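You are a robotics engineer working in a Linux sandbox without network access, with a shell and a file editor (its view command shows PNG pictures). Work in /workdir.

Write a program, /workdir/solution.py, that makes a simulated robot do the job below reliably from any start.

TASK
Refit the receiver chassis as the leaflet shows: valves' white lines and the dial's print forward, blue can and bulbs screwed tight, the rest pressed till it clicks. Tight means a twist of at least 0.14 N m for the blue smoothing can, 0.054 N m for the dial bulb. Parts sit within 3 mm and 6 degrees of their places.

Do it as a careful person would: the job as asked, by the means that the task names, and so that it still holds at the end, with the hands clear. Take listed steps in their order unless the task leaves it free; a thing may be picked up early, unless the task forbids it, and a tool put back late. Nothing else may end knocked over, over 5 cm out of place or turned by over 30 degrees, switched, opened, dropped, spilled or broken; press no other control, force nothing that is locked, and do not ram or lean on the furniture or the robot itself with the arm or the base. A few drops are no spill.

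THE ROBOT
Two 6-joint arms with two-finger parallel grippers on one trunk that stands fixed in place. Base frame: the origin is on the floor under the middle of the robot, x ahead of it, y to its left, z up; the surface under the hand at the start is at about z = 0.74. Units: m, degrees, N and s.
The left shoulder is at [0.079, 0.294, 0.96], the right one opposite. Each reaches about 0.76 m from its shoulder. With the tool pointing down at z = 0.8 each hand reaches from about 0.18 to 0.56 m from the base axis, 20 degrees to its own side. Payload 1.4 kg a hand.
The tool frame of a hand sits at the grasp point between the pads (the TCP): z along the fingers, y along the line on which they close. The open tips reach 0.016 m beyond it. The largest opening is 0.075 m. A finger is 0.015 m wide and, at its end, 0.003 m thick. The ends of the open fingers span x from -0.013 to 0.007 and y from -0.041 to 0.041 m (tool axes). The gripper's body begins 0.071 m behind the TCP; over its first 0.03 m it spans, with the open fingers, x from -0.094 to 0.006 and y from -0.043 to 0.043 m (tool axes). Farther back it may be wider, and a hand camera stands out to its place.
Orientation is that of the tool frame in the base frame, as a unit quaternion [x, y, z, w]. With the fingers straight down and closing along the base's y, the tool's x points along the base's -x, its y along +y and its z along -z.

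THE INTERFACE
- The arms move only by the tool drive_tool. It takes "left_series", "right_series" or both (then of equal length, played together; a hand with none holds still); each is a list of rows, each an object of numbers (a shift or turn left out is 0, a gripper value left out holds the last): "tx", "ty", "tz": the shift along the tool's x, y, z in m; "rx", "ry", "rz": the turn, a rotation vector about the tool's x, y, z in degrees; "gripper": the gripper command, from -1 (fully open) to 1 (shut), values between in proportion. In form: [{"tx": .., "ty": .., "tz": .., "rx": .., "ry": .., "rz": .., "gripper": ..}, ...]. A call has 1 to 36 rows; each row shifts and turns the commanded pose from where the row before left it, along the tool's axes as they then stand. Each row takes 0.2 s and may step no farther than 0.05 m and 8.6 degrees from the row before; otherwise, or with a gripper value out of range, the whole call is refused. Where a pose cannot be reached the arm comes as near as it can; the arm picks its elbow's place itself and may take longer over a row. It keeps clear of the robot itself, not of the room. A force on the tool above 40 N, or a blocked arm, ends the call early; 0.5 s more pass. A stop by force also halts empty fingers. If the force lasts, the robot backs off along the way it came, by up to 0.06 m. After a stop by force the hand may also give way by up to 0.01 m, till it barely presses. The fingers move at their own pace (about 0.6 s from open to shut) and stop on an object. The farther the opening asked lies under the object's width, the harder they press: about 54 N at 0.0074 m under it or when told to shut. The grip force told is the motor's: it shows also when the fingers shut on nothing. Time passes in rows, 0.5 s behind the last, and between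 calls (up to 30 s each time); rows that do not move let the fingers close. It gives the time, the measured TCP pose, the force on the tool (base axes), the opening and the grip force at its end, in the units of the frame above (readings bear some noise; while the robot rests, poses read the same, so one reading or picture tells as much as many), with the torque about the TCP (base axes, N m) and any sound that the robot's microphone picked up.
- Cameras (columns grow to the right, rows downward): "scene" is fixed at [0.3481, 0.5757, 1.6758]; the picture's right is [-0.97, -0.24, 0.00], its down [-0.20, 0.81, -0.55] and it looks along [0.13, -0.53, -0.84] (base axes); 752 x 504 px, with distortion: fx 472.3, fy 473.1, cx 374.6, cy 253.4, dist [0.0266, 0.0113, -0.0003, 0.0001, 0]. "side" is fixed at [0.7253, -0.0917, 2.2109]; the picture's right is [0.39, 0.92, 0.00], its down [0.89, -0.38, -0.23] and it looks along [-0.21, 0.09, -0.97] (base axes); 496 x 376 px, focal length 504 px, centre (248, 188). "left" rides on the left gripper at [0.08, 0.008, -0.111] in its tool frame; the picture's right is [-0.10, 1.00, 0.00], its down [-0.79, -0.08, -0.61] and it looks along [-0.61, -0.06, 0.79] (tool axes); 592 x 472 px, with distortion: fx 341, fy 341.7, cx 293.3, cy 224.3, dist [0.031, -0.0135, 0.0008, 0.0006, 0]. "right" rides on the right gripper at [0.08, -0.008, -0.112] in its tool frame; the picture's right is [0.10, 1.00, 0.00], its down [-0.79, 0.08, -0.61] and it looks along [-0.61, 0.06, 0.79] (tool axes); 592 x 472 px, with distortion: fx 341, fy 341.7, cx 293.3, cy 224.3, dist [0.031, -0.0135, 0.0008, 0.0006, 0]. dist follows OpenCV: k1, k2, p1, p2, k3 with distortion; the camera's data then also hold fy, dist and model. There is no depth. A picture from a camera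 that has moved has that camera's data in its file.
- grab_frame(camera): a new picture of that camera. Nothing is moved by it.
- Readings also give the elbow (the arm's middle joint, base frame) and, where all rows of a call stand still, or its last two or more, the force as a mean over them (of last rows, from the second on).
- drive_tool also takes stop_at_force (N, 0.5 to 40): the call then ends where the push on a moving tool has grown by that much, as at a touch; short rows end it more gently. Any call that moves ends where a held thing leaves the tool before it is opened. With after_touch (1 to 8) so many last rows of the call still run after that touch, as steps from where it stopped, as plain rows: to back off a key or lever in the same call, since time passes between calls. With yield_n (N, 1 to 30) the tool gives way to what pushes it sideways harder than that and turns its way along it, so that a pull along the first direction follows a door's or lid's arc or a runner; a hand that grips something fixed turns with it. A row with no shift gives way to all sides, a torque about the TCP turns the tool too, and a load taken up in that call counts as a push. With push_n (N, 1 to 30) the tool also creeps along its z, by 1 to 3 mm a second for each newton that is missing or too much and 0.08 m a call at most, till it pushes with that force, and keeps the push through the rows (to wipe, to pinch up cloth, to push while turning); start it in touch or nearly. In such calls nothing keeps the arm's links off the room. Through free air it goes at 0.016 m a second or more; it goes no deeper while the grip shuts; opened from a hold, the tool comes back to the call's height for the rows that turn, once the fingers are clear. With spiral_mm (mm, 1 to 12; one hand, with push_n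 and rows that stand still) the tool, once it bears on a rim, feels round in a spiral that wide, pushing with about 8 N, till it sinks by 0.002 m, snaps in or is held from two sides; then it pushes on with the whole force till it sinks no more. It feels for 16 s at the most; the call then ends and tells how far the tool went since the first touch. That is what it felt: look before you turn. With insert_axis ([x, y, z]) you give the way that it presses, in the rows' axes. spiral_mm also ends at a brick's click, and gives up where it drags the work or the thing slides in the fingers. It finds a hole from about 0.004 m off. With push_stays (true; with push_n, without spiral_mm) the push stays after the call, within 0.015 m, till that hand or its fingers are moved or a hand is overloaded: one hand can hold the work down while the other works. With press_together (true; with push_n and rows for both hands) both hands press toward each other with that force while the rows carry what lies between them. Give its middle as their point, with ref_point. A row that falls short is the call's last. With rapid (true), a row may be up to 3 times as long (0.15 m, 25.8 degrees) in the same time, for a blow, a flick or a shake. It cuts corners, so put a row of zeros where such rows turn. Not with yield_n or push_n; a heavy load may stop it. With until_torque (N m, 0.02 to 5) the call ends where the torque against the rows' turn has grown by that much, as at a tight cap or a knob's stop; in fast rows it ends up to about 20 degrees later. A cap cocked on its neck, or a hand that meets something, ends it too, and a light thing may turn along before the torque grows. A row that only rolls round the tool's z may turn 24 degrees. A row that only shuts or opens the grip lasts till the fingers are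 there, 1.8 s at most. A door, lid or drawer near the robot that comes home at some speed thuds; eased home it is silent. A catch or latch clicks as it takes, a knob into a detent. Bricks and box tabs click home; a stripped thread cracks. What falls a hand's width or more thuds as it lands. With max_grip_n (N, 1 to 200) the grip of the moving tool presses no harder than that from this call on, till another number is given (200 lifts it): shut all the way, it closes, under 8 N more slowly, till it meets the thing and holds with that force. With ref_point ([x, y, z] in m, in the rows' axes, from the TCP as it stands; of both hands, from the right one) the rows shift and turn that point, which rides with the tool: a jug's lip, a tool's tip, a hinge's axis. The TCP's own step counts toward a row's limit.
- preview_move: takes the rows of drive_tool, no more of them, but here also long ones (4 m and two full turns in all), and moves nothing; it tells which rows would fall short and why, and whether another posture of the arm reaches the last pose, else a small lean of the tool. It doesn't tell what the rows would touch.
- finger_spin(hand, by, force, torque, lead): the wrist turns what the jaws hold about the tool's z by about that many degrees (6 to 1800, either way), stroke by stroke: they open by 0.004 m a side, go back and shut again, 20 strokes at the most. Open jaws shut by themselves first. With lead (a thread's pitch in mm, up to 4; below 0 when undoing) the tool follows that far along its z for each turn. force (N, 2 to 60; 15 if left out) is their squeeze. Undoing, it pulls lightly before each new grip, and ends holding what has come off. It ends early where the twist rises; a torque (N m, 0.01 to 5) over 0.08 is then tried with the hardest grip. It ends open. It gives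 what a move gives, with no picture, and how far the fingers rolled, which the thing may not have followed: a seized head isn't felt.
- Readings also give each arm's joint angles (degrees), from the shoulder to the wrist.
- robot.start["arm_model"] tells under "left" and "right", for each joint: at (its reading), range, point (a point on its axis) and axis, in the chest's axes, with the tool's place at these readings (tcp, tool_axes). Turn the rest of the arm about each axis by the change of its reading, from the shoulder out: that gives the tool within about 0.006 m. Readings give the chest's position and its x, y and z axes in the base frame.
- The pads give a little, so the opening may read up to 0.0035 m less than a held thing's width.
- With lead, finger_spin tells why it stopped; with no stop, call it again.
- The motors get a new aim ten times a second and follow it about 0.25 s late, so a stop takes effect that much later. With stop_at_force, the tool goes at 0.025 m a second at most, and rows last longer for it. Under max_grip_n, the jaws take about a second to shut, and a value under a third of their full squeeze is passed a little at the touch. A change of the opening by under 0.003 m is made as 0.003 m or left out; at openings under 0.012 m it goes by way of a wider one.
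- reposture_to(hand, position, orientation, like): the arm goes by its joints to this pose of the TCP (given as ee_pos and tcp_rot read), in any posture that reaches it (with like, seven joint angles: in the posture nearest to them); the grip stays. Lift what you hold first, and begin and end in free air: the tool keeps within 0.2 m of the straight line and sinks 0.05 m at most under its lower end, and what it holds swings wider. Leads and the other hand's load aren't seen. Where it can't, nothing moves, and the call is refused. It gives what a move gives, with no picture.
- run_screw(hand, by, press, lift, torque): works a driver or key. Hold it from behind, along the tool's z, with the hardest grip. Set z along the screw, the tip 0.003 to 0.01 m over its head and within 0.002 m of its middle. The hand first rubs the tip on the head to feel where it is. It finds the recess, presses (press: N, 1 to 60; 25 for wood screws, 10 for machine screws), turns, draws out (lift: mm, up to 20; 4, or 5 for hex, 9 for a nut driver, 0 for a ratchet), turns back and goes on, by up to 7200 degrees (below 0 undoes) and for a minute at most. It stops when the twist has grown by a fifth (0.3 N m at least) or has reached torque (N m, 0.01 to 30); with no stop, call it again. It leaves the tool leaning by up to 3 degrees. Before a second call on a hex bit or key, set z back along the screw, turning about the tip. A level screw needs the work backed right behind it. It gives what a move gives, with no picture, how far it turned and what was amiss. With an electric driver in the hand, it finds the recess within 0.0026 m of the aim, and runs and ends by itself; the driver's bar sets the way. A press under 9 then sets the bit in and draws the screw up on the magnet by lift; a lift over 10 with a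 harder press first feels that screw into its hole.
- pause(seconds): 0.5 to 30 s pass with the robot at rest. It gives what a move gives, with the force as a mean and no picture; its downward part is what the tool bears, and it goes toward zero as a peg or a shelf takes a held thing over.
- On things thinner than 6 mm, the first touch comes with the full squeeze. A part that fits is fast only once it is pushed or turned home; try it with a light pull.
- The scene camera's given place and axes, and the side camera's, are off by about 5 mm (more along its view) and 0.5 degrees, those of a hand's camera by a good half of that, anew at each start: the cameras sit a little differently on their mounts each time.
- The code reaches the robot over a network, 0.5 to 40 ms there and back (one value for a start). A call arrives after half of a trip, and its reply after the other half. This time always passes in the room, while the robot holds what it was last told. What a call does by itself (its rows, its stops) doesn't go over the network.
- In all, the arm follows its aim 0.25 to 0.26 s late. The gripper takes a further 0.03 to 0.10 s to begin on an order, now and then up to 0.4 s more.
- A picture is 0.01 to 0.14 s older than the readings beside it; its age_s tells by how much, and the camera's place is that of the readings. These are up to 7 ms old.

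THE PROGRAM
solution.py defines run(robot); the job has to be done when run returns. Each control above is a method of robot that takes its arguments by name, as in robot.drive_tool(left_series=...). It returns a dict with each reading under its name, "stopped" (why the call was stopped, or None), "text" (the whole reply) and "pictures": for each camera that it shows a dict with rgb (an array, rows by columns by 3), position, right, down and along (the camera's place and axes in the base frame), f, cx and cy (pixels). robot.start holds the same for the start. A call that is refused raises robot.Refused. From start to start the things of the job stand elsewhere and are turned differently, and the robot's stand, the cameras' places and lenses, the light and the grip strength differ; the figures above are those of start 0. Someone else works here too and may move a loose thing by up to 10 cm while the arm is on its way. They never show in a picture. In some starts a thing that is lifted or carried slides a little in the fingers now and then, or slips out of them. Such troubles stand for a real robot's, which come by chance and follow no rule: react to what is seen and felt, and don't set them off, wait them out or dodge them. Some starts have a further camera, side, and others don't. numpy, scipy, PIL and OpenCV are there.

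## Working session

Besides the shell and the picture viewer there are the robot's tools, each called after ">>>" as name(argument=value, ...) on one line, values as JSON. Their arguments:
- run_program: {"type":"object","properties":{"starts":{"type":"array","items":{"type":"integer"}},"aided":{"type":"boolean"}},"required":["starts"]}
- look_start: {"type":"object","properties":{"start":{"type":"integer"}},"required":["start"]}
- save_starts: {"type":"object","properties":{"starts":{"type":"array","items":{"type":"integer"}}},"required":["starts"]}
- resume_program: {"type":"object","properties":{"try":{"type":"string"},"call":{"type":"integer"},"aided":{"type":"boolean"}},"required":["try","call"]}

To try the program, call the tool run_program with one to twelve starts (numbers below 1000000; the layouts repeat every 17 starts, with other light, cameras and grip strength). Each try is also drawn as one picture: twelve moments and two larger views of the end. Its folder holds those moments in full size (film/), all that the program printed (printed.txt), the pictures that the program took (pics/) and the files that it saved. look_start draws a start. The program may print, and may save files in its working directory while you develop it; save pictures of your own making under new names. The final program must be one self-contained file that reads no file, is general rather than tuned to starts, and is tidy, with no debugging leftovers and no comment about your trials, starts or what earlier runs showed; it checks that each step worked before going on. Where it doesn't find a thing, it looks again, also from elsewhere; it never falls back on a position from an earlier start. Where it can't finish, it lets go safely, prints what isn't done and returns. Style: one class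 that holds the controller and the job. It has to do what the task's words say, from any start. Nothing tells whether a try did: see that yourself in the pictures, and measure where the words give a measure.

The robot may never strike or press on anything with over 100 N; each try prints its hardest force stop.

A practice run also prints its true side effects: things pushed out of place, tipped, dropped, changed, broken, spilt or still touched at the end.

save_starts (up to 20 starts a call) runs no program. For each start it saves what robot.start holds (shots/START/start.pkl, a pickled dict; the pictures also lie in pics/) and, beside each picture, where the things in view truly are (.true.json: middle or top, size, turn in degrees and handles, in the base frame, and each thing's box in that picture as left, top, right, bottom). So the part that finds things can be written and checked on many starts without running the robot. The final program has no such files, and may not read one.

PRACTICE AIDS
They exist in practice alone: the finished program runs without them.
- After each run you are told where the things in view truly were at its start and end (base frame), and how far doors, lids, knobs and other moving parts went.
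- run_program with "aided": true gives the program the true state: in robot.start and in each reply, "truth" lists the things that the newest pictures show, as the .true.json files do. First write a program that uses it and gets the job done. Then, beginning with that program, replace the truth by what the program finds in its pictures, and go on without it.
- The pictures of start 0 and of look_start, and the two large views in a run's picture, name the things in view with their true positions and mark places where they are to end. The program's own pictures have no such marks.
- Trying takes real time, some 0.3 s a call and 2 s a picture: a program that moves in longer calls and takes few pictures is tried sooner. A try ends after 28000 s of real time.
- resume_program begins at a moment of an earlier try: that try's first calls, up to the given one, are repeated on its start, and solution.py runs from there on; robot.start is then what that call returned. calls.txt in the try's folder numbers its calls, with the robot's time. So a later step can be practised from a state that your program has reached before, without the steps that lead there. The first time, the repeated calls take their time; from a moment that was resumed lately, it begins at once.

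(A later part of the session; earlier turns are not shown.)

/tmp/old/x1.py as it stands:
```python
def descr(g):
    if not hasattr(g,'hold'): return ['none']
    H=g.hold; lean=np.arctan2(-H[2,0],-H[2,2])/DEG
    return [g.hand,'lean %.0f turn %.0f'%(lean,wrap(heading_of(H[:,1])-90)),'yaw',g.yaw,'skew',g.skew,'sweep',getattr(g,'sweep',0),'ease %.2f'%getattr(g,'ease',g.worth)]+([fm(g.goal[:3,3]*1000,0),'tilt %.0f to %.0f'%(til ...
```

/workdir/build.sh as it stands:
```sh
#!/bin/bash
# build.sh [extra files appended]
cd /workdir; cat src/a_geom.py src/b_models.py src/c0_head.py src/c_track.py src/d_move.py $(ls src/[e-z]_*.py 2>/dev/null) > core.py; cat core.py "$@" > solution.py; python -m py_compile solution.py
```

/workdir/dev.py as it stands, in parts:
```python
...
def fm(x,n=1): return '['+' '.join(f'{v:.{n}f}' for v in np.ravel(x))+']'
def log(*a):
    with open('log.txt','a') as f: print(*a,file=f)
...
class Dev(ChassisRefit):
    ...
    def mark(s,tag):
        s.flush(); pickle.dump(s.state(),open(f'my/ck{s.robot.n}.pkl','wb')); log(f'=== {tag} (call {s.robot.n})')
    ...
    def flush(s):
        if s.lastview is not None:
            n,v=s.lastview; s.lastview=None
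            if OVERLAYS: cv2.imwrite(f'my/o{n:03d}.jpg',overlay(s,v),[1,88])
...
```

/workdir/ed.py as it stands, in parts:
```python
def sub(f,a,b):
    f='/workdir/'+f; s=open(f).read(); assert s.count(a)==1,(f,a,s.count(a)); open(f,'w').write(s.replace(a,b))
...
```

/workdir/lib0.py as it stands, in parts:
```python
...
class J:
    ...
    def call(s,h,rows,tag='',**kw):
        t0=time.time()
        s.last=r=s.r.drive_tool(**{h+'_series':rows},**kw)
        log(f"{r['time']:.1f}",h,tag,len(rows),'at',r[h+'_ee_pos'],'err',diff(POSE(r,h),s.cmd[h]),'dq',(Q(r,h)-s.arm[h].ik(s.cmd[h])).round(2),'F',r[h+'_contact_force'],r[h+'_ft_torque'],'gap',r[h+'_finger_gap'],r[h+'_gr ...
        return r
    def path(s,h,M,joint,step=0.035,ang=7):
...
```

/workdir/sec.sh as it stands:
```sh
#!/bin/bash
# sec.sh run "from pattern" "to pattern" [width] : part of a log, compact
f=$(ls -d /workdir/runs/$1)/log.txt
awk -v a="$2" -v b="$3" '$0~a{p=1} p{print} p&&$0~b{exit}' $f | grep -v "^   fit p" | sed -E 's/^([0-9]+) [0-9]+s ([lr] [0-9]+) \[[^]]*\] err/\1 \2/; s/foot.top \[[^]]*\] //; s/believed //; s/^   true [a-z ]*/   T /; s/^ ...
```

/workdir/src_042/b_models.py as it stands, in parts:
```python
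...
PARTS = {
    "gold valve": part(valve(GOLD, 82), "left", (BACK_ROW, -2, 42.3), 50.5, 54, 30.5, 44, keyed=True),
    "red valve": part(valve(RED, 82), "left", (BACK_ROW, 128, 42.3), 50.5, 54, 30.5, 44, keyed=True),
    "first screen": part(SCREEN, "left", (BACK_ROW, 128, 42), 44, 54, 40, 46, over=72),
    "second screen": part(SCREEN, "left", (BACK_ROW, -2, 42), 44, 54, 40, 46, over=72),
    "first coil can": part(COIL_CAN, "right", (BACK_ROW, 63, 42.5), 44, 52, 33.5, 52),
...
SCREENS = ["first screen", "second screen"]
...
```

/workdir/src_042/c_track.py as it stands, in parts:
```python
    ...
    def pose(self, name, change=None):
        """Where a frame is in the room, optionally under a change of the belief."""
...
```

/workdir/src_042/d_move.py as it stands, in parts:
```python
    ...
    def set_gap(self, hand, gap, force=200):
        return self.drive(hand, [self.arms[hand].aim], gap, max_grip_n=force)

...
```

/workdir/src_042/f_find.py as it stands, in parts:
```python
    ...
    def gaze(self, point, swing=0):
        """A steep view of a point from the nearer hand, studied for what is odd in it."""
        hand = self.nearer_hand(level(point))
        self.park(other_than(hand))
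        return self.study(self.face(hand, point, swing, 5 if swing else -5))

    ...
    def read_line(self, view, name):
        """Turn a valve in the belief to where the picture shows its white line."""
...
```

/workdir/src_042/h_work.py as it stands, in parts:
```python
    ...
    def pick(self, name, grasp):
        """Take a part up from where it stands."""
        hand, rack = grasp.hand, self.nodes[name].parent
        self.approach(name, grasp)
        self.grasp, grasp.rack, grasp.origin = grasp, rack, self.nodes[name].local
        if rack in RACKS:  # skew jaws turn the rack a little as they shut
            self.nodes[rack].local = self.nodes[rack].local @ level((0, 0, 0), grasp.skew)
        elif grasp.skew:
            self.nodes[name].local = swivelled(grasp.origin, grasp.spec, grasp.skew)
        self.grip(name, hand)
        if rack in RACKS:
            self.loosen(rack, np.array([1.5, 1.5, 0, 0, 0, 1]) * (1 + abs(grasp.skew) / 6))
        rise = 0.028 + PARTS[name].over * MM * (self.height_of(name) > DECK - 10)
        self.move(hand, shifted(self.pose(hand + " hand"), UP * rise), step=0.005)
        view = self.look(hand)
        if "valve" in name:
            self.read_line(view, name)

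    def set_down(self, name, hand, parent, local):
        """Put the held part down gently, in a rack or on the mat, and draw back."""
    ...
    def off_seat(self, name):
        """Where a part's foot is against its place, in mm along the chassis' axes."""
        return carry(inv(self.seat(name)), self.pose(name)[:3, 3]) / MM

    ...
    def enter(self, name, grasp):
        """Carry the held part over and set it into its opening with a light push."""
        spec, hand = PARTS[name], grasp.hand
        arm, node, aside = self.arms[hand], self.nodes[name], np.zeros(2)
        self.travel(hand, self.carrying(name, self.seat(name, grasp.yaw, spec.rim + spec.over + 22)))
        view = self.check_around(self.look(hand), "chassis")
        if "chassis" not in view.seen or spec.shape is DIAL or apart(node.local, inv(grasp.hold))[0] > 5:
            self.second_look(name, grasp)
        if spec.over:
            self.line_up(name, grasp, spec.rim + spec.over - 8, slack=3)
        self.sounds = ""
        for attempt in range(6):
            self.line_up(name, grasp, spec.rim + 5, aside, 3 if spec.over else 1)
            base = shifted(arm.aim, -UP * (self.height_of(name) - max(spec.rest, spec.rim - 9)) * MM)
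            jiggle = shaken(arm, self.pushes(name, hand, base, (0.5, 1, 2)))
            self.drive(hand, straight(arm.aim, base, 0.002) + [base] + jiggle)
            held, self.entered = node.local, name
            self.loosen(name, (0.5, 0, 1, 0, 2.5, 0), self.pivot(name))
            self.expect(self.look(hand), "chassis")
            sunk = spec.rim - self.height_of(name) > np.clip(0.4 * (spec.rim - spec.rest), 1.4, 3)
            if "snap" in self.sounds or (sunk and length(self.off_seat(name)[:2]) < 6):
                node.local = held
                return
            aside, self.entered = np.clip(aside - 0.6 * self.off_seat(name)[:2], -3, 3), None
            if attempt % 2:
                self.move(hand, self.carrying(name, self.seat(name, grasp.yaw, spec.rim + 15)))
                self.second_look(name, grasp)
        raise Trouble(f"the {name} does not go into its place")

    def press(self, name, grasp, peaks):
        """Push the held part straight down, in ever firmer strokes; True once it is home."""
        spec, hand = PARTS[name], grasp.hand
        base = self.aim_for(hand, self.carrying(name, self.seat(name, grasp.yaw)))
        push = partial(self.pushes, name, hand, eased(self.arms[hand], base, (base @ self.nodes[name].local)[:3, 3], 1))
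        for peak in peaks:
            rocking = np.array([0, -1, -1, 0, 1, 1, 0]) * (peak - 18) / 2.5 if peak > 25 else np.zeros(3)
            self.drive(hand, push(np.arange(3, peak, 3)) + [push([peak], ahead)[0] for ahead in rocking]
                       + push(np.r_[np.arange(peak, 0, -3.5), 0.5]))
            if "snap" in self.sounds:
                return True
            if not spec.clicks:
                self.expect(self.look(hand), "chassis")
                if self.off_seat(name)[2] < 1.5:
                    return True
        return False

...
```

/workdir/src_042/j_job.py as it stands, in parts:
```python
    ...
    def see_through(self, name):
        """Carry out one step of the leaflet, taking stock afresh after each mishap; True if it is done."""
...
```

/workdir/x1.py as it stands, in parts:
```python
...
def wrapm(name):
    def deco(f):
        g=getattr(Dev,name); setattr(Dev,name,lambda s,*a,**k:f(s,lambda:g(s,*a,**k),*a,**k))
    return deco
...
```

```bash
cd /workdir && sed -n '/=== fetch dial/,$p' runs/042_start60/log.txt | grep -v "fit p" | cut -c1-200 | head -120
```

```text
=== fetch dial glass (call 514)
PLAN dial glass fitting right lean 35 turn 90 yaw 0 skew -16 sweep 0 ease 0.94
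515 1119s r 23 [575.7 -405.8 848.6] err z848.6 [1.2 -1.2 5.7 -0.3 0.4 0.5] F [1 1 0] [0.03 0.02 0.02] gap 28.4 0.2  
      p516r dial glass 0.43 in hand [34.3 2.9 52.2]
517 1122s r 12 [570.8 -403.1 787.1] err z787.1 [0.8 -1.1 6.0 -0.1 0.2 0.4] F [-2 1 1] [-0.03 -0.03 0.04] gap 28.4 0.1  
      p518r dial glass 0.49 in hand [-4.2 -1.0 2.8]
519 1124s r 1 [571.1 -403.3 787.5] err z787.5 [1.0 -1.3 6.6 -0.1 0.2 0.4] F [-1 1 -0] [0.01 -0.06 0.01] gap 3.2 52.8  
520 1127s r 12 [568.2 -402.4 812.3] err z812.3 [-2.3 -0.1 2.5 0.1 1.0 0.5] F [5 -1 -1] [0.00 0.04 -0.02] gap 3.2 53.0  
      p521r off [65.2 -402.9] h 26.3 tilt 5.0 ch 0.00 held 0.86
   true dial glass [566 -404 788] foot/top [0.76, 0.816] yaw -88.0 tilt 1 | believed [578.6 -401.8 794.2] yaw -88.5 tilt 5.0 
=== enter dial glass (call 521)
522 1137s r 34 [500.7 -5.8 875.8] err z875.8 [-2.9 -2.9 -0.4 -0.7 0.8 0.5] F [4 2 0] [0.00 0.06 0.03] gap 3.2 53.1  
      p523r off [-2.2 -4.9] h 84.1 tilt 0.1 ch 0.48 held 0.75
   true dial glass [496 -8 846] foot/top [0.812, 0.88] yaw 2.0 tilt 5 | believed [507.3 -3.9 852.1] yaw 1.0 tilt 0.1 
524 1142s l 16 [335.2 68.0 1057.3] err z1057.3 [-1.2 -1.6 0.4 0.1 0.2 0.0] F [0 0 -0] [-0.01 0.00 0.01] gap 74.9 0.1  
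      p525l off [-2.5 -9.0] h 78.0 tilt 5.3 ch 0.68 held 0.66
   true dial glass [496 -8 846] foot/top [0.812, 0.88] yaw 2.0 tilt 5 | believed [506.9 -5.4 845.8] yaw 1.4 tilt 5.3 
526 1147s l 16 [252.6 309.4 977.2] err z977.2 [-1.0 -0.9 0.6 0.0 0.2 0.2] F [1 -1 1] [-0.02 0.00 -0.04] gap 74.9 0.1  
527 1149s r 8 [502.7 -2.1 867.7] err z867.7 [-3.6 -3.2 -1.3 -0.8 0.9 0.3] F [-5 -1 -1] [0.02 0.02 -0.02] gap 3.2 53.3  
      p528r off [-2.3 0.7] h 72.5 tilt 1.2 ch 0.45 held 0.77
   true dial glass [497 0 839] foot/top [0.81, 0.868] yaw 1.0 tilt 1 | believed [507.2 1.2 840.5] yaw 1.3 tilt 1.2 
529 1152s r 7 [504.1 -2.8 867.1] err z867.1 [-3.8 -4.1 0.2 -0.7 0.6 0.4] F [1 0 -2] [0.01 0.03 -0.03] gap 3.2 52.7  
      p530r off [0.2 -2.0] h 71.8 tilt 0.5 ch 0.46 held 0.79
   true dial glass [499 -2 838] foot/top [0.809, 0.867] yaw 1.0 tilt 1 | believed [509.6 -1.1 839.8] yaw 0.7 tilt 0.5 
531 1155s r 7 [504.2 -0.7 865.4] err z865.4 [-3.1 -3.9 -1.0 -0.8 0.6 0.3] F [6 3 -0] [-0.03 0.01 0.01] gap 3.2 52.8  
      p532r off [0.9 -1.1] h 70.3 tilt 0.3 ch 0.51 held 0.85
   true dial glass [499 -1 836] foot/top [0.806, 0.865] yaw 1.0 tilt 1 | believed [510.3 0.1 838.3] yaw 0.6 tilt 0.3 
533 1158s r 7 [504.2 1.2 867.3] err z867.3 [-2.2 -2.7 0.8 -0.6 0.7 0.3] F [-2 -1 -1] [0.02 -0.03 0.04] gap 3.2 52.7  
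      p534r off [0.2 1.7] h 72.4 tilt 0.3 ch 0.48 held 0.78
   true dial glass [499 2 838] foot/top [0.809, 0.868] yaw 1.0 tilt 1 | believed [509.7 2.7 840.4] yaw 0.9 tilt 0.3 
535 1161s r 7 [503.5 -1.1 864.6] err z864.6 [-3.0 -4.1 -0.9 -0.9 0.7 0.4] F [2 0 -1] [-0.01 0.02 -0.02] gap 3.2 53.2  
      p536r off [-0.9 -1.2] h 69.3 tilt 0.3 ch 0.47 held 0.78
   true dial glass [498 -1 835] foot/top [0.805, 0.865] yaw 1.0 tilt 1 | believed [508.7 0.0 837.3] yaw 1.0 tilt 0.3 
537 1166s r 17 [503.8 -1.3 845.7] err z845.7 [1.6 -0.2 2.6 0.1 -0.6 0.6] F [-1 1 -1] [0.04 -0.04 -0.03] gap 3.2 53.1  
      p538r off [-0.1 -3.1] h 50.7 tilt 1.8 ch 0.56 held 0.85
   true dial glass [499 -1 817] foot/top [0.786, 0.847] yaw 1.0 tilt 2 | believed [509.4 -1.1 818.7] yaw 1.0 tilt 1.8 
=== press dial glass (call 538)
539 1170s r 12 [504.2 -0.3 839.9] err z839.9 [-1.1 -2.9 5.5 0.0 0.5 0.5] F [7 2 -1] [0.02 0.04 0.03] gap 3.2 52.5  
      p540r off [0.3 -1.4] h 44.5 tilt 0.2 ch 0.60 held 0.85
   true dial glass [499 -1 810] foot/top [0.782, 0.839] yaw 1.0 tilt 0 | believed [509.9 -0.4 812.5] yaw 0.6 tilt 0.2 
541 1174s r 16 [503.9 -0.0 839.5] err z839.5 [-1.4 -2.6 5.1 -0.0 0.2 0.5] F [1 1 -2] [0.06 -0.06 0.01] gap 3.2 53.2  
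      p542r off [0.4 -1.1] h 44.0 tilt 0.4 ch 0.59 held 0.85
   true dial glass [499 -1 810] foot/top [0.782, 0.838] yaw 1.0 tilt 0 | believed [509.9 -0.1 812.0] yaw 0.7 tilt 0.4 
543 1179s r 20 [503.3 -0.1 838.9] err z838.9 [-2.0 -2.7 4.5 -0.1 0.5 0.3] F [-2 -1 0] [0.05 -0.01 0.01] gap 3.2 52.9  
      p544r off [-0.1 -0.4] h 44.0 tilt 0.7 ch 0.63 held 0.85
   true dial glass [499 -1 810] foot/top [0.782, 0.838] yaw 1.0 tilt 0 | believed [509.5 0.4 812.0] yaw 0.4 tilt 0.7 
545 1186s r 26 [503.5 -0.4 838.8] err z838.8 [-1.8 -3.0 4.4 -0.1 0.3 0.4] F [-3 -2 -0] [0.03 -0.05 0.01] gap 3.2 53.3  
      p546r off [0.1 -0.7] h 43.9 tilt 0.5 ch 0.62 held 0.86
   true dial glass [499 -1 810] foot/top [0.782, 0.838] yaw 1.0 tilt 0 | believed [509.6 0.2 811.9] yaw 0.6 tilt 0.5 
547 1187s r 1 [503.9 -0.1 839.6] err z839.6 [-1.3 -2.7 5.4 -0.1 0.3 0.4] F [-1 -1 0] [0.01 -0.03 0.00] gap 28.4 0.1  
548 1189s r 7 [504.9 -2.4 836.0] err z836.0 [-1.5 -2.4 3.3 -0.3 0.3 0.3] F [2 1 -0] [0.00 -0.02 0.04] gap 28.4 0.1  
      p549r dial glass 0.79 in hand [-0.3 0.2 5.9]
550 1191s r 1 [504.9 -2.0 836.6] err z836.6 [-1.3 -2.0 4.1 -0.2 0.3 0.3] F [-0 -1 -0] [0.05 -0.02 0.02] gap 3.2 52.9  
=== press dial glass (call 550)
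551 1195s r 20 [504.0 -1.8 836.5] err z836.5 [-1.0 -1.7 6.1 0.2 0.5 0.6] F [-5 -3 -0] [0.10 -0.02 -0.01] gap 3.2 53.4  
      p552r off [-0.0 -0.0] h 43.8 tilt 0.8 ch 0.59 held 0.81
   true dial glass [499 -1 810] foot/top [0.782, 0.838] yaw 1.0 tilt 0 | believed [509.8 0.8 811.8] yaw 0.9 tilt 0.8 
553 1202s r 26 [503.5 -1.2 836.6] err z836.6 [-1.5 -1.1 6.2 0.2 0.4 0.3] F [-4 -2 -0] [0.08 -0.03 0.00] gap 3.2 53.3  
      p554r off [-0.2 0.7] h 43.7 tilt 1.0 ch 0.60 held 0.82
   true dial glass [499 -1 810] foot/top [0.782, 0.838] yaw 1.0 tilt 0 | believed [509.5 1.4 811.7] yaw 0.6 tilt 1.0 
555 1208s r 28 [504.1 -1.9 836.6] err z836.6 [-0.9 -1.8 6.2 0.2 0.2 0.4] F [-3 -2 -0] [0.08 -0.06 0.01] gap 3.2 53.1  
      p556r off [0.1 0.9] h 43.7 tilt 1.1 ch 0.61 held 0.82
   true dial glass [499 -1 810] foot/top [0.782, 0.838] yaw 1.0 tilt 0 | believed [509.8 1.5 811.7] yaw 0.7 tilt 1.1 
TROUBLE <run_path>.Trouble: the dial glass does not click home
=== draw_back (call 556)
559 1212s r 1 [504.4 -2.2 836.8] err z836.8 [0.3 -0.3 0.2 0.0 -0.0 0.0] F [-1 0 1] [-0.01 0.01 -0.01] gap 28.4 0.1  
560 1215s r 15 [504.3 -3.8 903.7] err z903.7 [-0.3 -0.7 0.5 -0.1 0.1 -0.1] F [-9 -3 -2] [0.01 -0.05 -0.01] gap 28.4 0.1  
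561 1220s r 22 [255.6 -312.8 976.2] err z976.2 [0.4 -0.0 0.2 0.2 -0.0 0.1] F [0 -0 1] [-0.02 0.01 -0.01] gap 28.4 0.0  
=== fetch dial glass (call 563)
PLAN dial glass fitting right lean 35 turn 90 yaw 0 skew 0 sweep 0 ease 0.94
564 1226s r 22 [504.7 -4.3 876.2] err z876.2 [-0.3 0.8 -0.9 0.2 0.2 -0.0] F [2 1 0] [0.00 0.04 0.06] gap 28.4 0.0  
      p565r dial glass 0.83 in hand [21.3 -0.5 39.7]
566 1230s r 10 [503.3 -3.6 832.0] err z832.0 [-1.6 1.2 -1.0 0.1 0.2 -0.1] F [-8 -4 0] [0.06 -0.05 0.05] gap 28.4 0.1  
      p567r dial glass 0.85 in hand [-4.1 -1.2 4.2]
568 1231s r 1 [503.8 -4.5 832.4] err z832.4 [-1.0 0.3 -0.4 0.1 0.1 -0.1] F [-0 0 -0] [0.01 -0.04 -0.04] gap 3.2 52.8  
569 1234s r 12 [503.4 -6.7 857.4] err z857.4 [-1.5 -0.9 -3.7 -0.6 0.4 -0.0] F [0 -0 -1] [0.00 0.00 0.00] gap 3.2 53.1  
      p570r off [-1.7 -1.5] h 67.3 tilt 0.6 ch 0.52 held 0.75
   true dial glass [498 -3 835] foot/top [0.806, 0.864] yaw 1.0 tilt 1 | believed [507.8 -1.1 835.3] yaw 0.7 tilt 0.6 
=== enter dial glass (call 570)
571 1237s r 8 [503.7 -5.8 876.2] err z876.2 [-2.0 -0.6 -4.2 -0.4 0.5 -0.1] F [-1 0 -1] [0.00 -0.02 -0.01] gap 3.2 53.3  
      p572r off [-1.4 0.1] h 86.0 tilt 0.4 ch 0.47 held 0.78
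   true dial glass [498 -2 853] foot/top [0.824, 0.883] yaw 1.0 tilt 1 | believed [507.9 0.7 854.0] yaw 0.7 tilt 0.4 
573 1243s l 16 [334.1 71.7 1059.0] err z1059.0 [-0.9 -0.4 -0.2 -0.0 0.1 0.0] F [-1 1 -1] [-0.01 -0.01 -0.02] gap 74.9 0.1  
      p574l off [-1.5 -0.8] h 85.5 tilt 1.3 ch 0.69 held 0.68
   true dial glass [498 -2 853] foot/top [0.824, 0.883] yaw 1.0 tilt 1 | believed [507.9 0.3 853.5] yaw 0.7 tilt 1.3 
575 1247s l 16 [254.8 310.0 977.2] err z977.2 [0.3 -0.1 -0.3 0.1 -0.0 -0.1] F [-1 0 -1] [0.01 -0.03 -0.06] gap 74.9 0.0  
576 1250s r 8 [503.3 -5.3 859.2] err z859.2 [-3.0 0.1 -5.4 -0.5 0.6 0.1] F [4 2 -1] [-0.04 0.03 0.04] gap 3.2 53.4  
      p577r off [-1.1 -0.4] h 68.5 tilt 0.6 ch 0.53 held 0.80
   true dial glass [498 -2 836] foot/top [0.808, 0.865] yaw 1.0 tilt 0 | believed [508.2 -0.2 836.5] yaw 0.8 tilt 0.6 
578 1252s r 7 [504.0 -5.6 861.3] err z861.3 [-2.3 -1.2 -4.6 -0.5 0.5 -0.2] F [2 2 -1] [-0.03 0.02 0.00] gap 3.2 53.0  
      p579r off [-0.6 -0.0] h 70.7 tilt 0.1 ch 0.50 held 0.81
   true dial glass [499 -1 838] foot/top [0.81, 0.867] yaw 1.0 tilt 1 | believed [508.5 0.6 838.7] yaw 0.7 tilt 0.1 
580 1257s r 17 [504.5 -6.2 841.3] err z841.3 [2.4 2.2 -1.0 0.5 -0.7 0.3] F [-2 -0 -1] [0.02 -0.02 -0.03] gap 3.2 52.8  
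      p581r off [-0.3 -0.8] h 51.0 tilt 0.3 ch 0.56 held 0.84
   true dial glass [499 -2 819] foot/top [0.79, 0.848] yaw 1.0 tilt 1 | believed [508.9 -0.1 819.0] yaw 1.0 tilt 0.3 
=== press dial glass (call 581)
582 1261s r 12 [505.3 -5.4 835.8] err z835.8 [-0.5 0.8 2.1 0.1 0.3 -0.1] F [2 -0 -0] [0.01 0.05 0.06] gap 3.2 52.7  
      p583r off [-0.1 0.0] h 45.4 tilt 0.4 ch 0.58 held 0.81
   true dial glass [499 -1 813] foot/top [0.785, 0.841] yaw 1.0 tilt 0 | believed [509.2 0.6 813.4] yaw 0.8 tilt 0.4 
584 1265s r 16 [504.2 -5.3 832.4] err z832.4 [-1.6 0.9 -1.3 -0.0 0.5 0.0] F [-8 -4 -0] [0.04 -0.04 -0.03] gap 3.2 53.4  
      p585r off [-0.6 -0.9] h 42.6 tilt 0.4 ch 0.58 held 0.80
   true dial glass [499 -2 810] foot/top [0.782, 0.838] yaw 1.0 tilt 0 | believed [508.8 -0.3 810.6] yaw 0.8 tilt 0.4 
586 1267s r 1 [504.9 -5.0 832.7] err z832.7 [-0.7 1.1 -0.8 -0.1 0.1 0.1] F [0 0 -0] [0.00 0.00 -0.05] gap 28.4 0.0  
587 1269s r 9 [506.5 -3.7 865.9] err z865.9 [-0.4 1.1 -0.5 -0.0 0.1 0.1] F [4 2 0] [0.02 -0.01 -0.03] gap 28.4 0.1  
      p588r dial glass 0.83 in hand [16.4 2.2 31.9]
LEFT dial glass 
SEAT dial glass [-0.0 -0.0 0.5 -0.0 0.1 0.1]
   true dial glass [499 -2 810] foot/top [0.782, 0.838] yaw 1.0 tilt 0 | believed [509.2 0.5 810.5] yaw 0.9 tilt 0.1 
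589 1275s r 22 [254.3 -311.4 977.1] err z977.1 [-0.6 1.3 -1.1 -0.1 0.2 0.1] F [-1 0 -0] [-0.03 -0.01 0.02] gap 28.4 0.0  
```

```bash
cd /workdir && ./sec.sh 042_start62 "^66 |^67 " "^80 " 170 | head -30; echo ....; ./sec.sh 042_start62 "^121 " "^143 " 170; grep -c . runs/042_start62/log.txt; for r in runs/042_*; do echo $r $(sed -n '/=== press dial/,$p' $r/log.txt | grep -E "true dial" | sed -E 's/.*glass \[[-0-9]+ [-0-9]+ ([0-9]+)\].*believed \[[^ ]+ [^ ]+ ([0-9.]+)\].*/\1:\2/' | tr '\n' ' '); done; grep -h STOP runs/042_*/log.txt | cut -c1-160
```

```text
66 l 13 z905.4 [.9 .2 .1 -.1 .3 0] F [-1 -0 -1] [.03 .00 .00] gap 74.7 .0  
 p67l red valve .00 in hand [42420.9 -485.0 499060.5]
PINNED [500 224 775] .45 [506 223 768] t96/-18
 T [511 221 770] yaw -21 tilt 95 | [506.4 222.4 767.4] yaw 159 tilt 95.5 
PLAN red valve changing left lean 130 turn 8 yaw -7 skew 0 sweep 0 ease .94 [291 78 755] tilt 90 to -44
68 l 12 z860.5 [1.2 -.2 .5 -.1 .1 -.1] F [1 -0 0] [-.01 .01 -.02] gap 44.8 .0  
 p69l red valve .67 in hand [25.4 -11.0 80.6]
70 l 13 z786.3 [.7 .4 -.1 .0 .2 .0] F [1 -1 0] [.00 .03 .02] gap 44.8 .0  
 p71l red valve .40 in hand [-16.3 -.9 19.1]
72 l 7 z787.3 [-.4 .6 -.5 0 .2 -.3] F [1 0 -1] [.00 .01 -.01] gap 44.8 .1  
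 p73l red valve .46 in hand [-17.4 .4 21.0]
74 l 7 z789.1 [.7 .2 .8 .0 .1 .1] F [-1 0 -0] [-.01 .02 -.02] gap 44.8 .1  
 p75l red valve .49 in hand [-15.1 -1.2 21.1]
76 l 1 z789.0 [.7 -.2 .8 0 .1 0] F [0 -0 -0] [.00 .01 -.01] gap 29.6 59.2  
77 l 12 z816.0 [-.6 0 -.6 .0 .4 -.3] F [-0 0 -1] [.01 -.02 -.04] gap 29.6 58.3  
 p78l off [-197.1 101.9] h 60.3 tilt 95.8 ch .66 held .39
 T [510 221 797] yaw -22 tilt 95 | [505.3 223.6 796.1] yaw 159 tilt 95.8 
LINE red valve True 81.5 [-22.0]
=== set_down red valve (call 78)
STOP stopped in row 4 (left hand): the held thing left the tool; the commanded pose is now the measured one
80 l 21 z830.9 [170.3 142.9 21.9 34.1 -15.6 24.4] F [1 1 -1] [-.01 -.01 .04] gap .0 42.7  
....
1646
runs/042_start39 812:811.2 810:811.1
runs/042_start42 810:810.1 810:809.7
runs/042_start44 810:811.1 810:810.6
runs/042_start57 810:810.0 810:809.7
runs/042_start58 810:811.1 810:810.9
runs/042_start60 810:812.5 810:812.0 810:812.0 810:811.9 810:811.8 810:811.7 810:811.7 835:835.3 853:854.0 853:853.5 836:836.5 838:838.7 819:819.0 813:813.4 810:810.6 810:810.5
runs/042_start62 810:810.3 810:810.0
runs/042_start63 810:810.2 810:810.1
STOP heard: snap stops so far: 1, the hardest at 40 N stopped in row 10 (left hand): the force on the tool passed its limit at 40 N (the readings are from after
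STOP heard: snap stops so far: 1, the hardest at 40 N stopped in row 10 (left hand): the force on the tool passed its limit at 40 N (the readings are from after
STOP stopped in row 5 (left hand): the held thing left the tool; the commanded pose is now the measured one
STOP stopped in row 4 (left hand): the held thing left the tool; the commanded pose is now the measured one
STOP stops so far: 1 stopped in row 1 (left hand): the arm was blocked (hand on something outside); the commanded pose is now the measured one
```

```bash
cd /workdir && ./sec.sh 042_start62 "^13[01] " "^14[45] " 170; ./sec.sh 042_start62 "^31[78] " "^33[01] " 170
```

```text
130 l 1 z759.7 [-.7 .2 -1.4 -.1 0 -.1] F [1 -0 1] [-.02 .00 .01] gap 28.9 59.2  
131 l 12 z786.4 [-1.0 .9 -2.5 .0 -.1 0] F [-0 2 -0] [-.01 -.01 .00] gap 28.9 58.7  
 p132l off [-380.3 -71.9] h 42.5 tilt 93.1 ch .76 held .48
 T [314 39 781] yaw -43 tilt 93 | [311.3 39.6 780.2] yaw 137 tilt 93.1 
LINE red valve True 53.5 [-43.0]
=== set_down red valve (call 132)
133 l 29 z838.9 [-1.8 2.2 -4.0 .6 .6 -.1] F [-0 -0 -1] [.00 .01 .00] gap 28.9 59.2  
 p134l off [-355.2 -73.1] h 35.6 tilt 11.9 ch .65 held .54
 T [314 58 814] yaw -5 tilt 12 | [311.0 58.2 815.7] yaw -3 tilt 11.9 
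135 l 9 z818.0 [-2.1 2.0 -3.8 .5 .4 -.1] F [-0 -1 -2] [.00 -.01 .01] gap 28.9 59.4  
 p136l off [-343.4 -81.6] h 14.7 tilt 12.7 ch .73 held .54
 T [326 49 794] yaw -3 tilt 13 | [322.8 48.9 794.7] yaw -1 tilt 12.7 
137 l 7 z810.1 [-1.8 1.8 -3.9 .7 .4 -.2] F [0 -0 -0] [-.03 -.01 -.01] gap 28.9 58.8  
 p138l off [-344.1 -82.1] h 6.9 tilt 13.8 ch .74 held .54
 T [326 48 786] yaw -4 tilt 14 | [322.7 47.9 786.7] yaw -1 tilt 13.8 
139 l 11 z805.8 [3.5 -5.4 11.3 -2.1 -1.7 -.1] F [-0 0 2] [.04 .00 -.04] gap 28.9 58.9  
STOP stops so far: 1 stopped in row 1 (left hand): the arm was blocked (hand on something outside); the commanded pose is now the measured one
141 l 1 z802.0 [1.6 -4.0 7.7 -1.2 -1.3 -.3] F [-2 2 0] [.40 .53 .00] gap 45.1 .0  
142 l 11 z855.2 [-.3 .4 -.5 .2 .0 -.1] F [0 -0 0] [-.01 .01 .00] gap 45.1 .1  
 p143l red valve .65 in hand [47.0 1.4 19.4]
PLAN red valve fitting left lean 40 turn -30 yaw .0 skew 0 sweep 0 ease .98
144 l 18 z861.8 [-.9 1.8 -1.9 .2 .2 -.1] F [-1 1 -0] [.01 .03 -.01] gap 45.1 .1  
317 l 1 z757.6 [.2 .2 .3 -.1 .0 .0] F [1 -2 0] [.03 .03 .05] gap 28.9 59.6  
318 l 12 z783.5 [-.1 .2 -1.6 .1 .1 .1] F [1 0 0] [.00 -.01 .00] gap 28.9 59.1  
 p319l off [-297.9 133.8] h 43.0 tilt 95.2 ch .72 held .63
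 T [329 47 780] yaw -47 tilt 95 | [326.2 47.5 779.0] yaw 133 tilt 95.2 
LINE black valve True 55.0 [-47.0]
=== set_down black valve (call 319)
320 l 31 z842.5 [-1.1 1.5 -2.3 .8 .4 0] F [-0 -1 2] [.04 .03 .00] gap 28.9 58.4  
 p321l off [-282.2 117.1] h 37.4 tilt 9.0 ch .59 held .72
 T [318 55 818] yaw -8 tilt 9 | [315.0 54.9 819.8] yaw -6 tilt 9.0 
322 l 9 z820.1 [-1.2 .4 -1.1 .4 .3 .1] F [1 -0 -0] [.01 .02 -.01] gap 28.9 58.7  
 p323l off [-274.6 110.8] h 14.9 tilt 10.6 ch .67 held .72
 T [326 48 796] yaw -8 tilt 11 | [323.6 47.9 797.2] yaw -5 tilt 10.6 
324 l 7 z809.8 [-1.6 1.5 -2.9 .6 .2 -.1] F [-0 -1 -1] [.02 -.03 -.05] gap 28.9 58.6  
 p325l off [-276.1 111.7] h 4.8 tilt 11.8 ch .69 held .71
 T [325 48 786] yaw -9 tilt 12 | [322.5 48.0 786.9] yaw -6 tilt 11.8 
326 l 10 z807.6 [2.6 -3.2 7.2 -1.4 -1.0 .2] F [0 0 3] [.02 .03 -.02] gap 28.9 59.1  
327 l 1 z807.3 [2.4 -3.4 7.0 -1.4 -1.0 .3] F [-1 0 5] [.41 .68 .02] gap 44.0 .0  
328 l 12 z859.6 [-.3 .1 -.2 .2 .1 .1] F [1 -1 0] [-.04 -.01 -.02] gap 44.0 .1  
 p329l black valve .73 in hand [50.5 0 17.3]
PLAN black valve fitting left lean 45 turn -38 yaw .0 skew 0 sweep 0 ease 1.00
330 l 17 z865.1 [-1.8 -.1 -.4 -.1 .2 0] F [-1 1 -0] [-.01 -.05 -.04] gap 44.0 .0  
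```

```bash
cd /workdir && cat > /tmp/e4.py <<'EOF'
import sys; sys.path.insert(0,'/workdir')
from ed import *
sub('src/h_work.py','''        if "valve" in name:
            self.read_line(view, name)''','''        if "valve" in name and name not in self.unread:
            self.read_line(view, name)''')
sub('src/h_work.py','''                if self.off_seat(name)[2] < 1.5:
                    return True
''','''                heights.append(self.off_seat(name)[2])
                if heights[-2] - 0.8 < heights[-1] < 3:  # it is down, and a firmer push sinks it no more
                    return True
''')
sub('src/h_work.py','''        spec, hand = PARTS[name], grasp.hand
        base = self.aim_for''','''        spec, hand, heights = PARTS[name], grasp.hand, [np.inf]
        base = self.aim_for''')
EOF
python /tmp/e4.py; for f in runs/*/log.txt; do if ! grep -q INJECT $f; then grep -H -B3 "TROUBLE.*not in the fingers" $f | grep -E "TROUBLE|^[^ ]*-[0-9]+ [0-9]+s" | sed -E 's/\[.*//; s/TROUBLE.*Trouble://' | tr '\n' ' ' | cut -c1-300 | grep .; fi; done; for f in runs/*/printed.txt; do grep -l "refitted\|Not done" $f; done | wc -l
```

```text
runs/021_start3/log.txt-478 998s r 9  runs/021_start3/log.txt-479 999s r 1  runs/021_start3/log.txt:TROUBLE the first bulb is not in the fingers 
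runs/030_start14/log.txt-113 258s r 29  runs/030_start14/log.txt: the first coil can is not in the fingers 
runs/036_start37/log.txt-142 331s r 25  runs/036_start37/log.txt: the second coil can is not in the fingers 
runs/037_start42/log.txt-143 344s r 1  runs/037_start42/log.txt-145 348s r 12  runs/037_start42/log.txt: the second coil can is not in the fingers runs/037_start42/log.txt-192 506s r 31  runs/037_start42/log.txt: the second coil can is not in the fingers 
runs/037_start44/log.txt-245 570s r 13  runs/037_start44/log.txt: the blue can is not in the fingers 
runs/042_start62/log.txt-53 125s l 24  runs/042_start62/log.txt: the red valve is not in the fingers runs/042_start62/log.txt-80 192s l 21  runs/042_start62/log.txt: the red valve is not in the fingers 
30
```

```bash
cd /workdir && cat > xall.py <<'EOF'

import random
DROP=[]; INJ=[]
@wrapm('enter')
def _(s,call,n,g):
    if n in DROP: DROP.remove(n); INJ.append(n)
    return call()
_drive=Dev.drive
def _d(s,h,aims,gap=None,**o):
    if not INJ: return _drive(s,h,aims,gap,**o)
    n=INJ.pop(); _drive(s,h,aims[:random.randint(2,6)],gap); log('INJECT',n,fm(s.pose(n)[:3,3]*1000,0))
    s.set_gap(h,PARTS[n].opening); s.set_gap(h,0); log('NOT DROPPED'); return _drive(s,h,aims[6:],gap,**o)
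Dev.drive=_d
@wrapm('draw_back')
def _(s,call):
    log('TROUBLE',traceback.format_exc().strip().split('\n')[-1]); s.mark('draw_back'); return call()
@wrapm('fetch')
def _(s,call,n):
    s.cur=n; s.mark('fetch '+n); return call()
LIMIT=3600
def run(robot):
    s=Dev(robot); random.seed(int(robot.start['left_ee_pos'][0]*1e4)); DROP[:]=WHAT()
    try:
        for n in PARTS:
            if not s.see_through(n):
                print('FAILED',n); log('FAILED',n)
                for h,a in s.arms.items():
                    if a.holds: s.set_down(a.holds,h,s.grasp.rack,s.grasp.origin)
    except Exception: log(traceback.format_exc()); print(traceback.format_exc()[-400:])
    s.flush()
_print=print
def print(*a,**k):
    if k or 'At the' not in a[0]: _print(*a,**k)
EOF
cat > xw.py <<'EOF'
def WHAT(): return [random.choice(SCREENS),'tuning drum','voltage plug',random.choice(['first bulb','second bulb']),'dial glass']
@wrapm('hunt')
def _(s,call,n):
    if n=='dial glass':
        for sw in (0,-50): s.gaze(np.r_[s.pose(n)[:2,3],.75],sw)
        s.flush(); raise SystemExit
    return call()
EOF
./build.sh dev.py x1.py xall.py xw.py
```

```text
(no output)
```

>>> run_program(starts=[64,65,66,67,68,69], aided=true)

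```text
start 64: the program ran to its end; ended at 2873 s after 1200 calls; force stops 0; side effects: none; picture: runs/043_start64/film.png
truly, at the start (base frame, m): receiver chassis middle [0.554, -0.007, 0.784], turned -92.0 degrees; black dial glass middle [0.423, -0.4, 0.774], turned -174.0 degrees; red valve middle [0.452, 0.22, 0.787], turned -58.0 degrees; gold valve middle [0.388, 0.212, 0.787], turned -118.0 degrees; grey valve middle [0.443, 0.286, 0.783], turned -73.0 degrees; glass valve middle [0.507, 0.294, 0.792], turned -98.0 degrees; black valve middle [0.515, 0.229, 0.789], turned -43.0 degrees; cream tuning drum middle [0.38, 0.278, 0.758], turned -83.0 degrees; copper coil can middle [0.574, -0.225, 0.779], turned -84.0 degrees; silver valve screen middle [0.478, 0.399, 0.771], turned -114.0 degrees; copper coil can middle [0.581, -0.291, 0.779], turned -84.0 degrees; silver valve screen middle [0.682, 0.31, 0.771], turned -80.0 degrees; blue smoothing can middle [0.518, -0.297, 0.781], turned -84.0 degrees; green voltage plug middle [0.511, -0.232, 0.758], turned -84.0 degrees; dial bulb middle [0.447, -0.238, 0.761], turned -84.0 degrees; dial bulb middle [0.454, -0.304, 0.761], turned -84.0 degrees
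truly, at the end (base frame, m): receiver chassis middle [0.554, -0.008, 0.784], turned -92.0 degrees; black dial glass middle [0.431, -0.399, 0.774], turned -174.0 degrees; red valve middle [0.626, 0.118, 0.823], turned -92.0 degrees; gold valve middle [0.622, -0.012, 0.823], turned -92.0 degrees; grey valve middle [0.556, 0.054, 0.819], turned -92.0 degrees; glass valve middle [0.484, 0.351, 0.761], turned 175.0 degrees; black valve middle [0.552, -0.074, 0.825], turned -92.0 degrees; cream tuning drum middle [0.558, 0.12, 0.823], turned -84.0 degrees; copper coil can middle [0.624, 0.053, 0.816], turned -68.0 degrees; silver valve screen middle [0.626, 0.118, 0.813], turned -48.0 degrees; copper coil can middle [0.62, -0.077, 0.816], turned -61.0 degrees; silver valve screen middle [0.622, -0.012, 0.813], turned -97.0 degrees; blue smoothing can middle [0.551, -0.138, 0.818], turned -61.0 degrees; green voltage plug middle [0.488, -0.148, 0.796], turned 6.0 degrees; dial bulb middle [0.495, 0.096, 0.812], turned -122.0 degrees; dial bulb middle [0.489, -0.108, 0.812], turned -61.0 degrees
FAILED glass valve

start 65: the program ran to its end; ended at 1714 s after 693 calls; force stops 0; side effects: none; picture: runs/043_start65/film.png
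truly, at the start (base frame, m): receiver chassis middle [0.534, 0.003, 0.784], turned -90.0 degrees; black dial glass middle [0.527, -0.386, 0.774], turned -161.0 degrees; red valve middle [0.576, 0.23, 0.787], turned -72.0 degrees; gold valve middle [0.512, 0.238, 0.787], turned -132.0 degrees; grey valve middle [0.584, 0.296, 0.783], turned -87.0 degrees; glass valve middle [0.647, 0.288, 0.792], turned -112.0 degrees; black valve middle [0.639, 0.222, 0.789], turned -57.0 degrees; cream tuning drum middle [0.52, 0.304, 0.758], turned -97.0 degrees; copper coil can middle [0.531, -0.238, 0.779], turned -92.0 degrees; silver valve screen middle [0.422, 0.292, 0.771], turned -71.0 degrees; copper coil can middle [0.529, -0.304, 0.779], turned -92.0 degrees; silver valve screen middle [0.709, 0.397, 0.771], turned -75.0 degrees; blue smoothing can middle [0.465, -0.302, 0.781], turned -92.0 degrees; green voltage plug middle [0.467, -0.236, 0.758], turned -92.0 degrees; dial bulb middle [0.403, -0.234, 0.761], turned -92.0 degrees; dial bulb middle [0.401, -0.3, 0.761], turned -92.0 degrees
truly, at the end (base frame, m): receiver chassis middle [0.534, 0.003, 0.784], turned -90.0 degrees; black dial glass middle [0.514, -0.388, 0.774], turned -163.0 degrees; red valve middle [0.602, 0.131, 0.823], turned -90.0 degrees; gold valve middle [0.602, 0.001, 0.823], turned -90.0 degrees; grey valve middle [0.534, 0.065, 0.819], turned -91.0 degrees; glass valve middle [0.534, 0.001, 0.828], turned -89.0 degrees; black valve middle [0.535, -0.064, 0.825], turned -89.0 degrees; cream tuning drum middle [0.534, 0.131, 0.823], turned 146.0 degrees; copper coil can middle [0.602, 0.066, 0.816], turned -68.0 degrees; silver valve screen middle [0.602, 0.131, 0.813], turned -68.0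 degrees; copper coil can middle [0.602, -0.064, 0.816], turned -67.0 degrees; silver valve screen middle [0.602, 0.001, 0.813], turned -106.0 degrees; blue smoothing can middle [0.534, -0.127, 0.818], turned -75.0 degrees; green voltage plug middle [0.472, -0.139, 0.796], turned -79.0 degrees; dial bulb middle [0.472, 0.105, 0.812], turned 85.0 degrees; dial bulb middle [0.472, -0.099, 0.812], turned -67.0 degrees

start 66: the program ran to its end; ended at 2339 s after 1018 calls; force stops 3, the hardest at 45 N; side effects: none; picture: runs/043_start66/film.png
truly, at the start (base frame, m): receiver chassis middle [0.578, -0.005, 0.784], turned -83.0 degrees; black dial glass middle [0.503, -0.397, 0.774], turned -145.0 degrees; red valve middle [0.489, 0.223, 0.787], turned -63.0 degrees; gold valve middle [0.425, 0.221, 0.787], turned -123.0 degrees; grey valve middle [0.486, 0.289, 0.783], turned -78.0 degrees; glass valve middle [0.55, 0.292, 0.792], turned -103.0 degrees; black valve middle [0.553, 0.226, 0.789], turned -48.0 degrees; cream tuning drum middle [0.422, 0.287, 0.758], turned -88.0 degrees; copper coil can middle [0.639, -0.235, 0.779], turned -92.0 degrees; silver valve screen middle [0.507, 0.394, 0.771], turned -67.0 degrees; copper coil can middle [0.637, -0.301, 0.779], turned -92.0 degrees; silver valve screen middle [0.636, 0.285, 0.771], turned -59.0 degrees; blue smoothing can middle [0.573, -0.299, 0.781], turned -92.0 degrees; green voltage plug middle [0.575, -0.233, 0.758], turned -92.0 degrees; dial bulb middle [0.511, -0.23, 0.761], turned -92.0 degrees; dial bulb middle [0.509, -0.296, 0.761], turned -92.0 degrees
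truly, at the end (base frame, m): receiver chassis middle [0.578, -0.005, 0.784], turned -83.0 degrees; black dial glass middle [0.483, -0.363, 0.754], turned -173.0 degrees; red valve middle [0.632, 0.129, 0.823], turned -85.0 degrees; gold valve middle [0.647, 0.001, 0.823], turned -83.0 degrees; grey valve middle [0.571, 0.056, 0.819], turned -84.0 degrees; glass valve middle [0.579, -0.007, 0.828], turned -83.0 degrees; black valve middle [0.586, -0.071, 0.825], turned -83.0 degrees; cream tuning drum middle [0.563, 0.122, 0.823], turned -141.0 degrees; copper coil can middle [0.639, 0.065, 0.816], turned -84.0 degrees; silver valve screen middle [0.631, 0.13, 0.813], turned -89.0 degrees; copper coil can middle [0.654, -0.064, 0.816], turned -68.0 degrees; silver valve screen middle [0.625, 0.464, 0.76], turned 4.0 degrees; blue smoothing can middle [0.593, -0.134, 0.818], turned -76.0 degrees; green voltage plug middle [0.533, -0.153, 0.796], turned -61.0 degrees; dial bulb middle [0.439, -0.239, 0.747], turned -71.0 degrees; dial bulb middle [0.528, -0.114, 0.812], turned -69.0 degrees
FAILED second screen
FAILED first bulb

start 67: the program ran to its end; ended at 1854 s after 754 calls; force stops 0; side effects: none; picture: runs/043_start67/film.png
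truly, at the start (base frame, m): receiver chassis middle [0.559, 0.005, 0.784], turned -90.0 degrees; black dial glass middle [0.613, -0.404, 0.774], turned -154.0 degrees; red valve middle [0.493, 0.227, 0.787], turned -63.0 degrees; gold valve middle [0.429, 0.224, 0.787], turned -123.0 degrees; grey valve middle [0.49, 0.293, 0.783], turned -78.0 degrees; glass valve middle [0.554, 0.295, 0.792], turned -103.0 degrees; black valve middle [0.557, 0.229, 0.789], turned -48.0 degrees; cream tuning drum middle [0.426, 0.29, 0.758], turned -88.0 degrees; copper coil can middle [0.536, -0.221, 0.779], turned -88.0 degrees; silver valve screen middle [0.425, 0.381, 0.771], turned -105.0 degrees; copper coil can middle [0.538, -0.287, 0.779], turned -88.0 degrees; silver valve screen middle [0.626, 0.404, 0.771], turned -59.0 degrees; blue smoothing can middle [0.474, -0.289, 0.781], turned -88.0 degrees; green voltage plug middle [0.472, -0.223, 0.758], turned -88.0 degrees; dial bulb middle [0.408, -0.225, 0.761], turned -88.0 degrees; dial bulb middle [0.41, -0.291, 0.761], turned -88.0 degrees
truly, at the end (base frame, m): receiver chassis middle [0.559, 0.005, 0.784], turned -90.0 degrees; black dial glass middle [0.614, -0.396, 0.774], turned -177.0 degrees; red valve middle [0.627, 0.133, 0.823], turned -91.0 degrees; gold valve middle [0.627, 0.003, 0.823], turned -90.0 degrees; grey valve middle [0.559, 0.067, 0.819], turned -90.0 degrees; glass valve middle [0.559, 0.003, 0.828], turned -90.0 degrees; black valve middle [0.559, -0.061, 0.825], turned -90.0 degrees; cream tuning drum middle [0.559, 0.133, 0.823], turned -89.0 degrees; copper coil can middle [0.627, 0.068, 0.816], turned -61.0 degrees; silver valve screen middle [0.627, 0.133, 0.813], turned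 89.0 degrees; copper coil can middle [0.627, -0.062, 0.816], turned -69.0 degrees; silver valve screen middle [0.627, 0.003, 0.813], turned -99.0 degrees; blue smoothing can middle [0.559, -0.125, 0.818], turned -75.0 degrees; green voltage plug middle [0.644, -0.353, 0.751], turned -90.0 degrees; dial bulb middle [0.497, 0.107, 0.812], turned -152.0 degrees; dial bulb middle [0.497, -0.097, 0.812], turned -67.0 degrees
FAILED voltage plug

start 68: the program ran to its end; ended at 1796 s after 764 calls; force stops 0; side effects: none; picture: runs/043_start68/film.png
truly, at the start (base frame, m): receiver chassis middle [0.605, -0.013, 0.784], turned -91.0 degrees; black dial glass middle [0.596, -0.407, 0.774], turned -157.0 degrees; red valve middle [0.475, 0.218, 0.787], turned -72.0 degrees; gold valve middle [0.411, 0.226, 0.787], turned -132.0 degrees; grey valve middle [0.483, 0.284, 0.783], turned -87.0 degrees; glass valve middle [0.546, 0.276, 0.792], turned -112.0 degrees; black valve middle [0.538, 0.21, 0.789], turned -57.0 degrees; cream tuning drum middle [0.419, 0.292, 0.758], turned -97.0 degrees; copper coil can middle [0.632, -0.223, 0.779], turned -87.0 degrees; silver valve screen middle [0.423, 0.385, 0.771], turned -58.0 degrees; copper coil can middle [0.636, -0.289, 0.779], turned -87.0 degrees; silver valve screen middle [0.669, 0.343, 0.771], turned -74.0 degrees; blue smoothing can middle [0.572, -0.293, 0.781], turned -87.0 degrees; green voltage plug middle [0.569, -0.227, 0.758], turned -87.0 degrees; dial bulb middle [0.505, -0.23, 0.761], turned -87.0 degrees; dial bulb middle [0.509, -0.296, 0.761], turned -87.0 degrees
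truly, at the end (base frame, m): receiver chassis middle [0.604, -0.013, 0.784], turned -91.0 degrees; black dial glass middle [0.595, -0.404, 0.774], turned -177.0 degrees; red valve middle [0.675, 0.114, 0.823], turned -91.0 degrees; gold valve middle [0.672, -0.016, 0.823], turned -91.0 degrees; grey valve middle [0.606, 0.049, 0.819], turned -91.0 degrees; glass valve middle [0.604, -0.015, 0.828], turned -91.0 degrees; black valve middle [0.603, -0.079, 0.825], turned -91.0 degrees; cream tuning drum middle [0.607, 0.115, 0.823], turned -129.0 degrees; copper coil can middle [0.674, 0.049, 0.816], turned -154.0 degrees; silver valve screen middle [0.675, 0.114, 0.813], turned -35.0 degrees; copper coil can middle [0.671, -0.081, 0.816], turned -69.0 degrees; silver valve screen middle [0.672, -0.016, 0.813], turned -84.0 degrees; blue smoothing can middle [0.602, -0.143, 0.818], turned -76.0 degrees; green voltage plug middle [0.54, -0.154, 0.796], turned 175.0 degrees; dial bulb middle [0.544, 0.09, 0.812], turned -64.0 degrees; dial bulb middle [0.54, -0.114, 0.812], turned -69.0 degrees

start 69: the program ran to its end; ended at 3093 s after 1008 calls; force stops 0; side effects: none; picture: runs/043_start69/film.png
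truly, at the start (base frame, m): receiver chassis middle [0.557, -0.008, 0.784], turned -89.0 degrees; black dial glass middle [0.464, -0.386, 0.774], turned 177.0 degrees; red valve middle [0.506, 0.225, 0.787], turned -75.0 degrees; gold valve middle [0.443, 0.235, 0.787], turned -135.0 degrees; grey valve middle [0.517, 0.29, 0.783], turned -90.0 degrees; glass valve middle [0.58, 0.279, 0.792], turned -115.0 degrees; black valve middle [0.569, 0.214, 0.789], turned -60.0 degrees; cream tuning drum middle [0.454, 0.3, 0.758], turned -100.0 degrees; copper coil can middle [0.619, -0.232, 0.779], turned -94.0 degrees; silver valve screen middle [0.448, 0.388, 0.771], turned -89.0 degrees; copper coil can middle [0.615, -0.298, 0.779], turned -94.0 degrees; silver valve screen middle [0.666, 0.339, 0.771], turned -96.0 degrees; blue smoothing can middle [0.551, -0.294, 0.781], turned -94.0 degrees; green voltage plug middle [0.555, -0.228, 0.758], turned -94.0 degrees; dial bulb middle [0.491, -0.224, 0.761], turned -94.0 degrees; dial bulb middle [0.487, -0.29, 0.761], turned -94.0 degrees
truly, at the end (base frame, m): receiver chassis middle [0.557, -0.008, 0.784], turned -89.0 degrees; black dial glass middle [0.464, -0.386, 0.774], turned 177.0 degrees; red valve middle [0.623, 0.121, 0.823], turned -90.0 degrees; gold valve middle [0.625, -0.009, 0.823], turned -89.0 degrees; grey valve middle [0.556, 0.054, 0.819], turned -90.0 degrees; glass valve middle [0.557, -0.01, 0.828], turned -89.0 degrees; black valve middle [0.558, -0.074, 0.825], turned -89.0 degrees; cream tuning drum middle [0.555, 0.12, 0.823], turned -100.0 degrees; copper coil can middle [0.624, 0.056, 0.816], turned -82.0 degrees; silver valve screen middle [0.623, 0.121, 0.813], turned -119.0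 degrees; copper coil can middle [0.626, -0.074, 0.816], turned -66.0 degrees; silver valve screen middle [0.531, 0.705, 0.76], turned -90.0 degrees; blue smoothing can middle [0.559, -0.138, 0.818], turned -80.0 degrees; green voltage plug middle [0.497, -0.151, 0.796], turned 144.0 degrees; dial bulb middle [0.493, 0.093, 0.812], turned 76.0 degrees; dial bulb middle [0.496, -0.111, 0.813], turned 101.0 degrees
FAILED second screen
```

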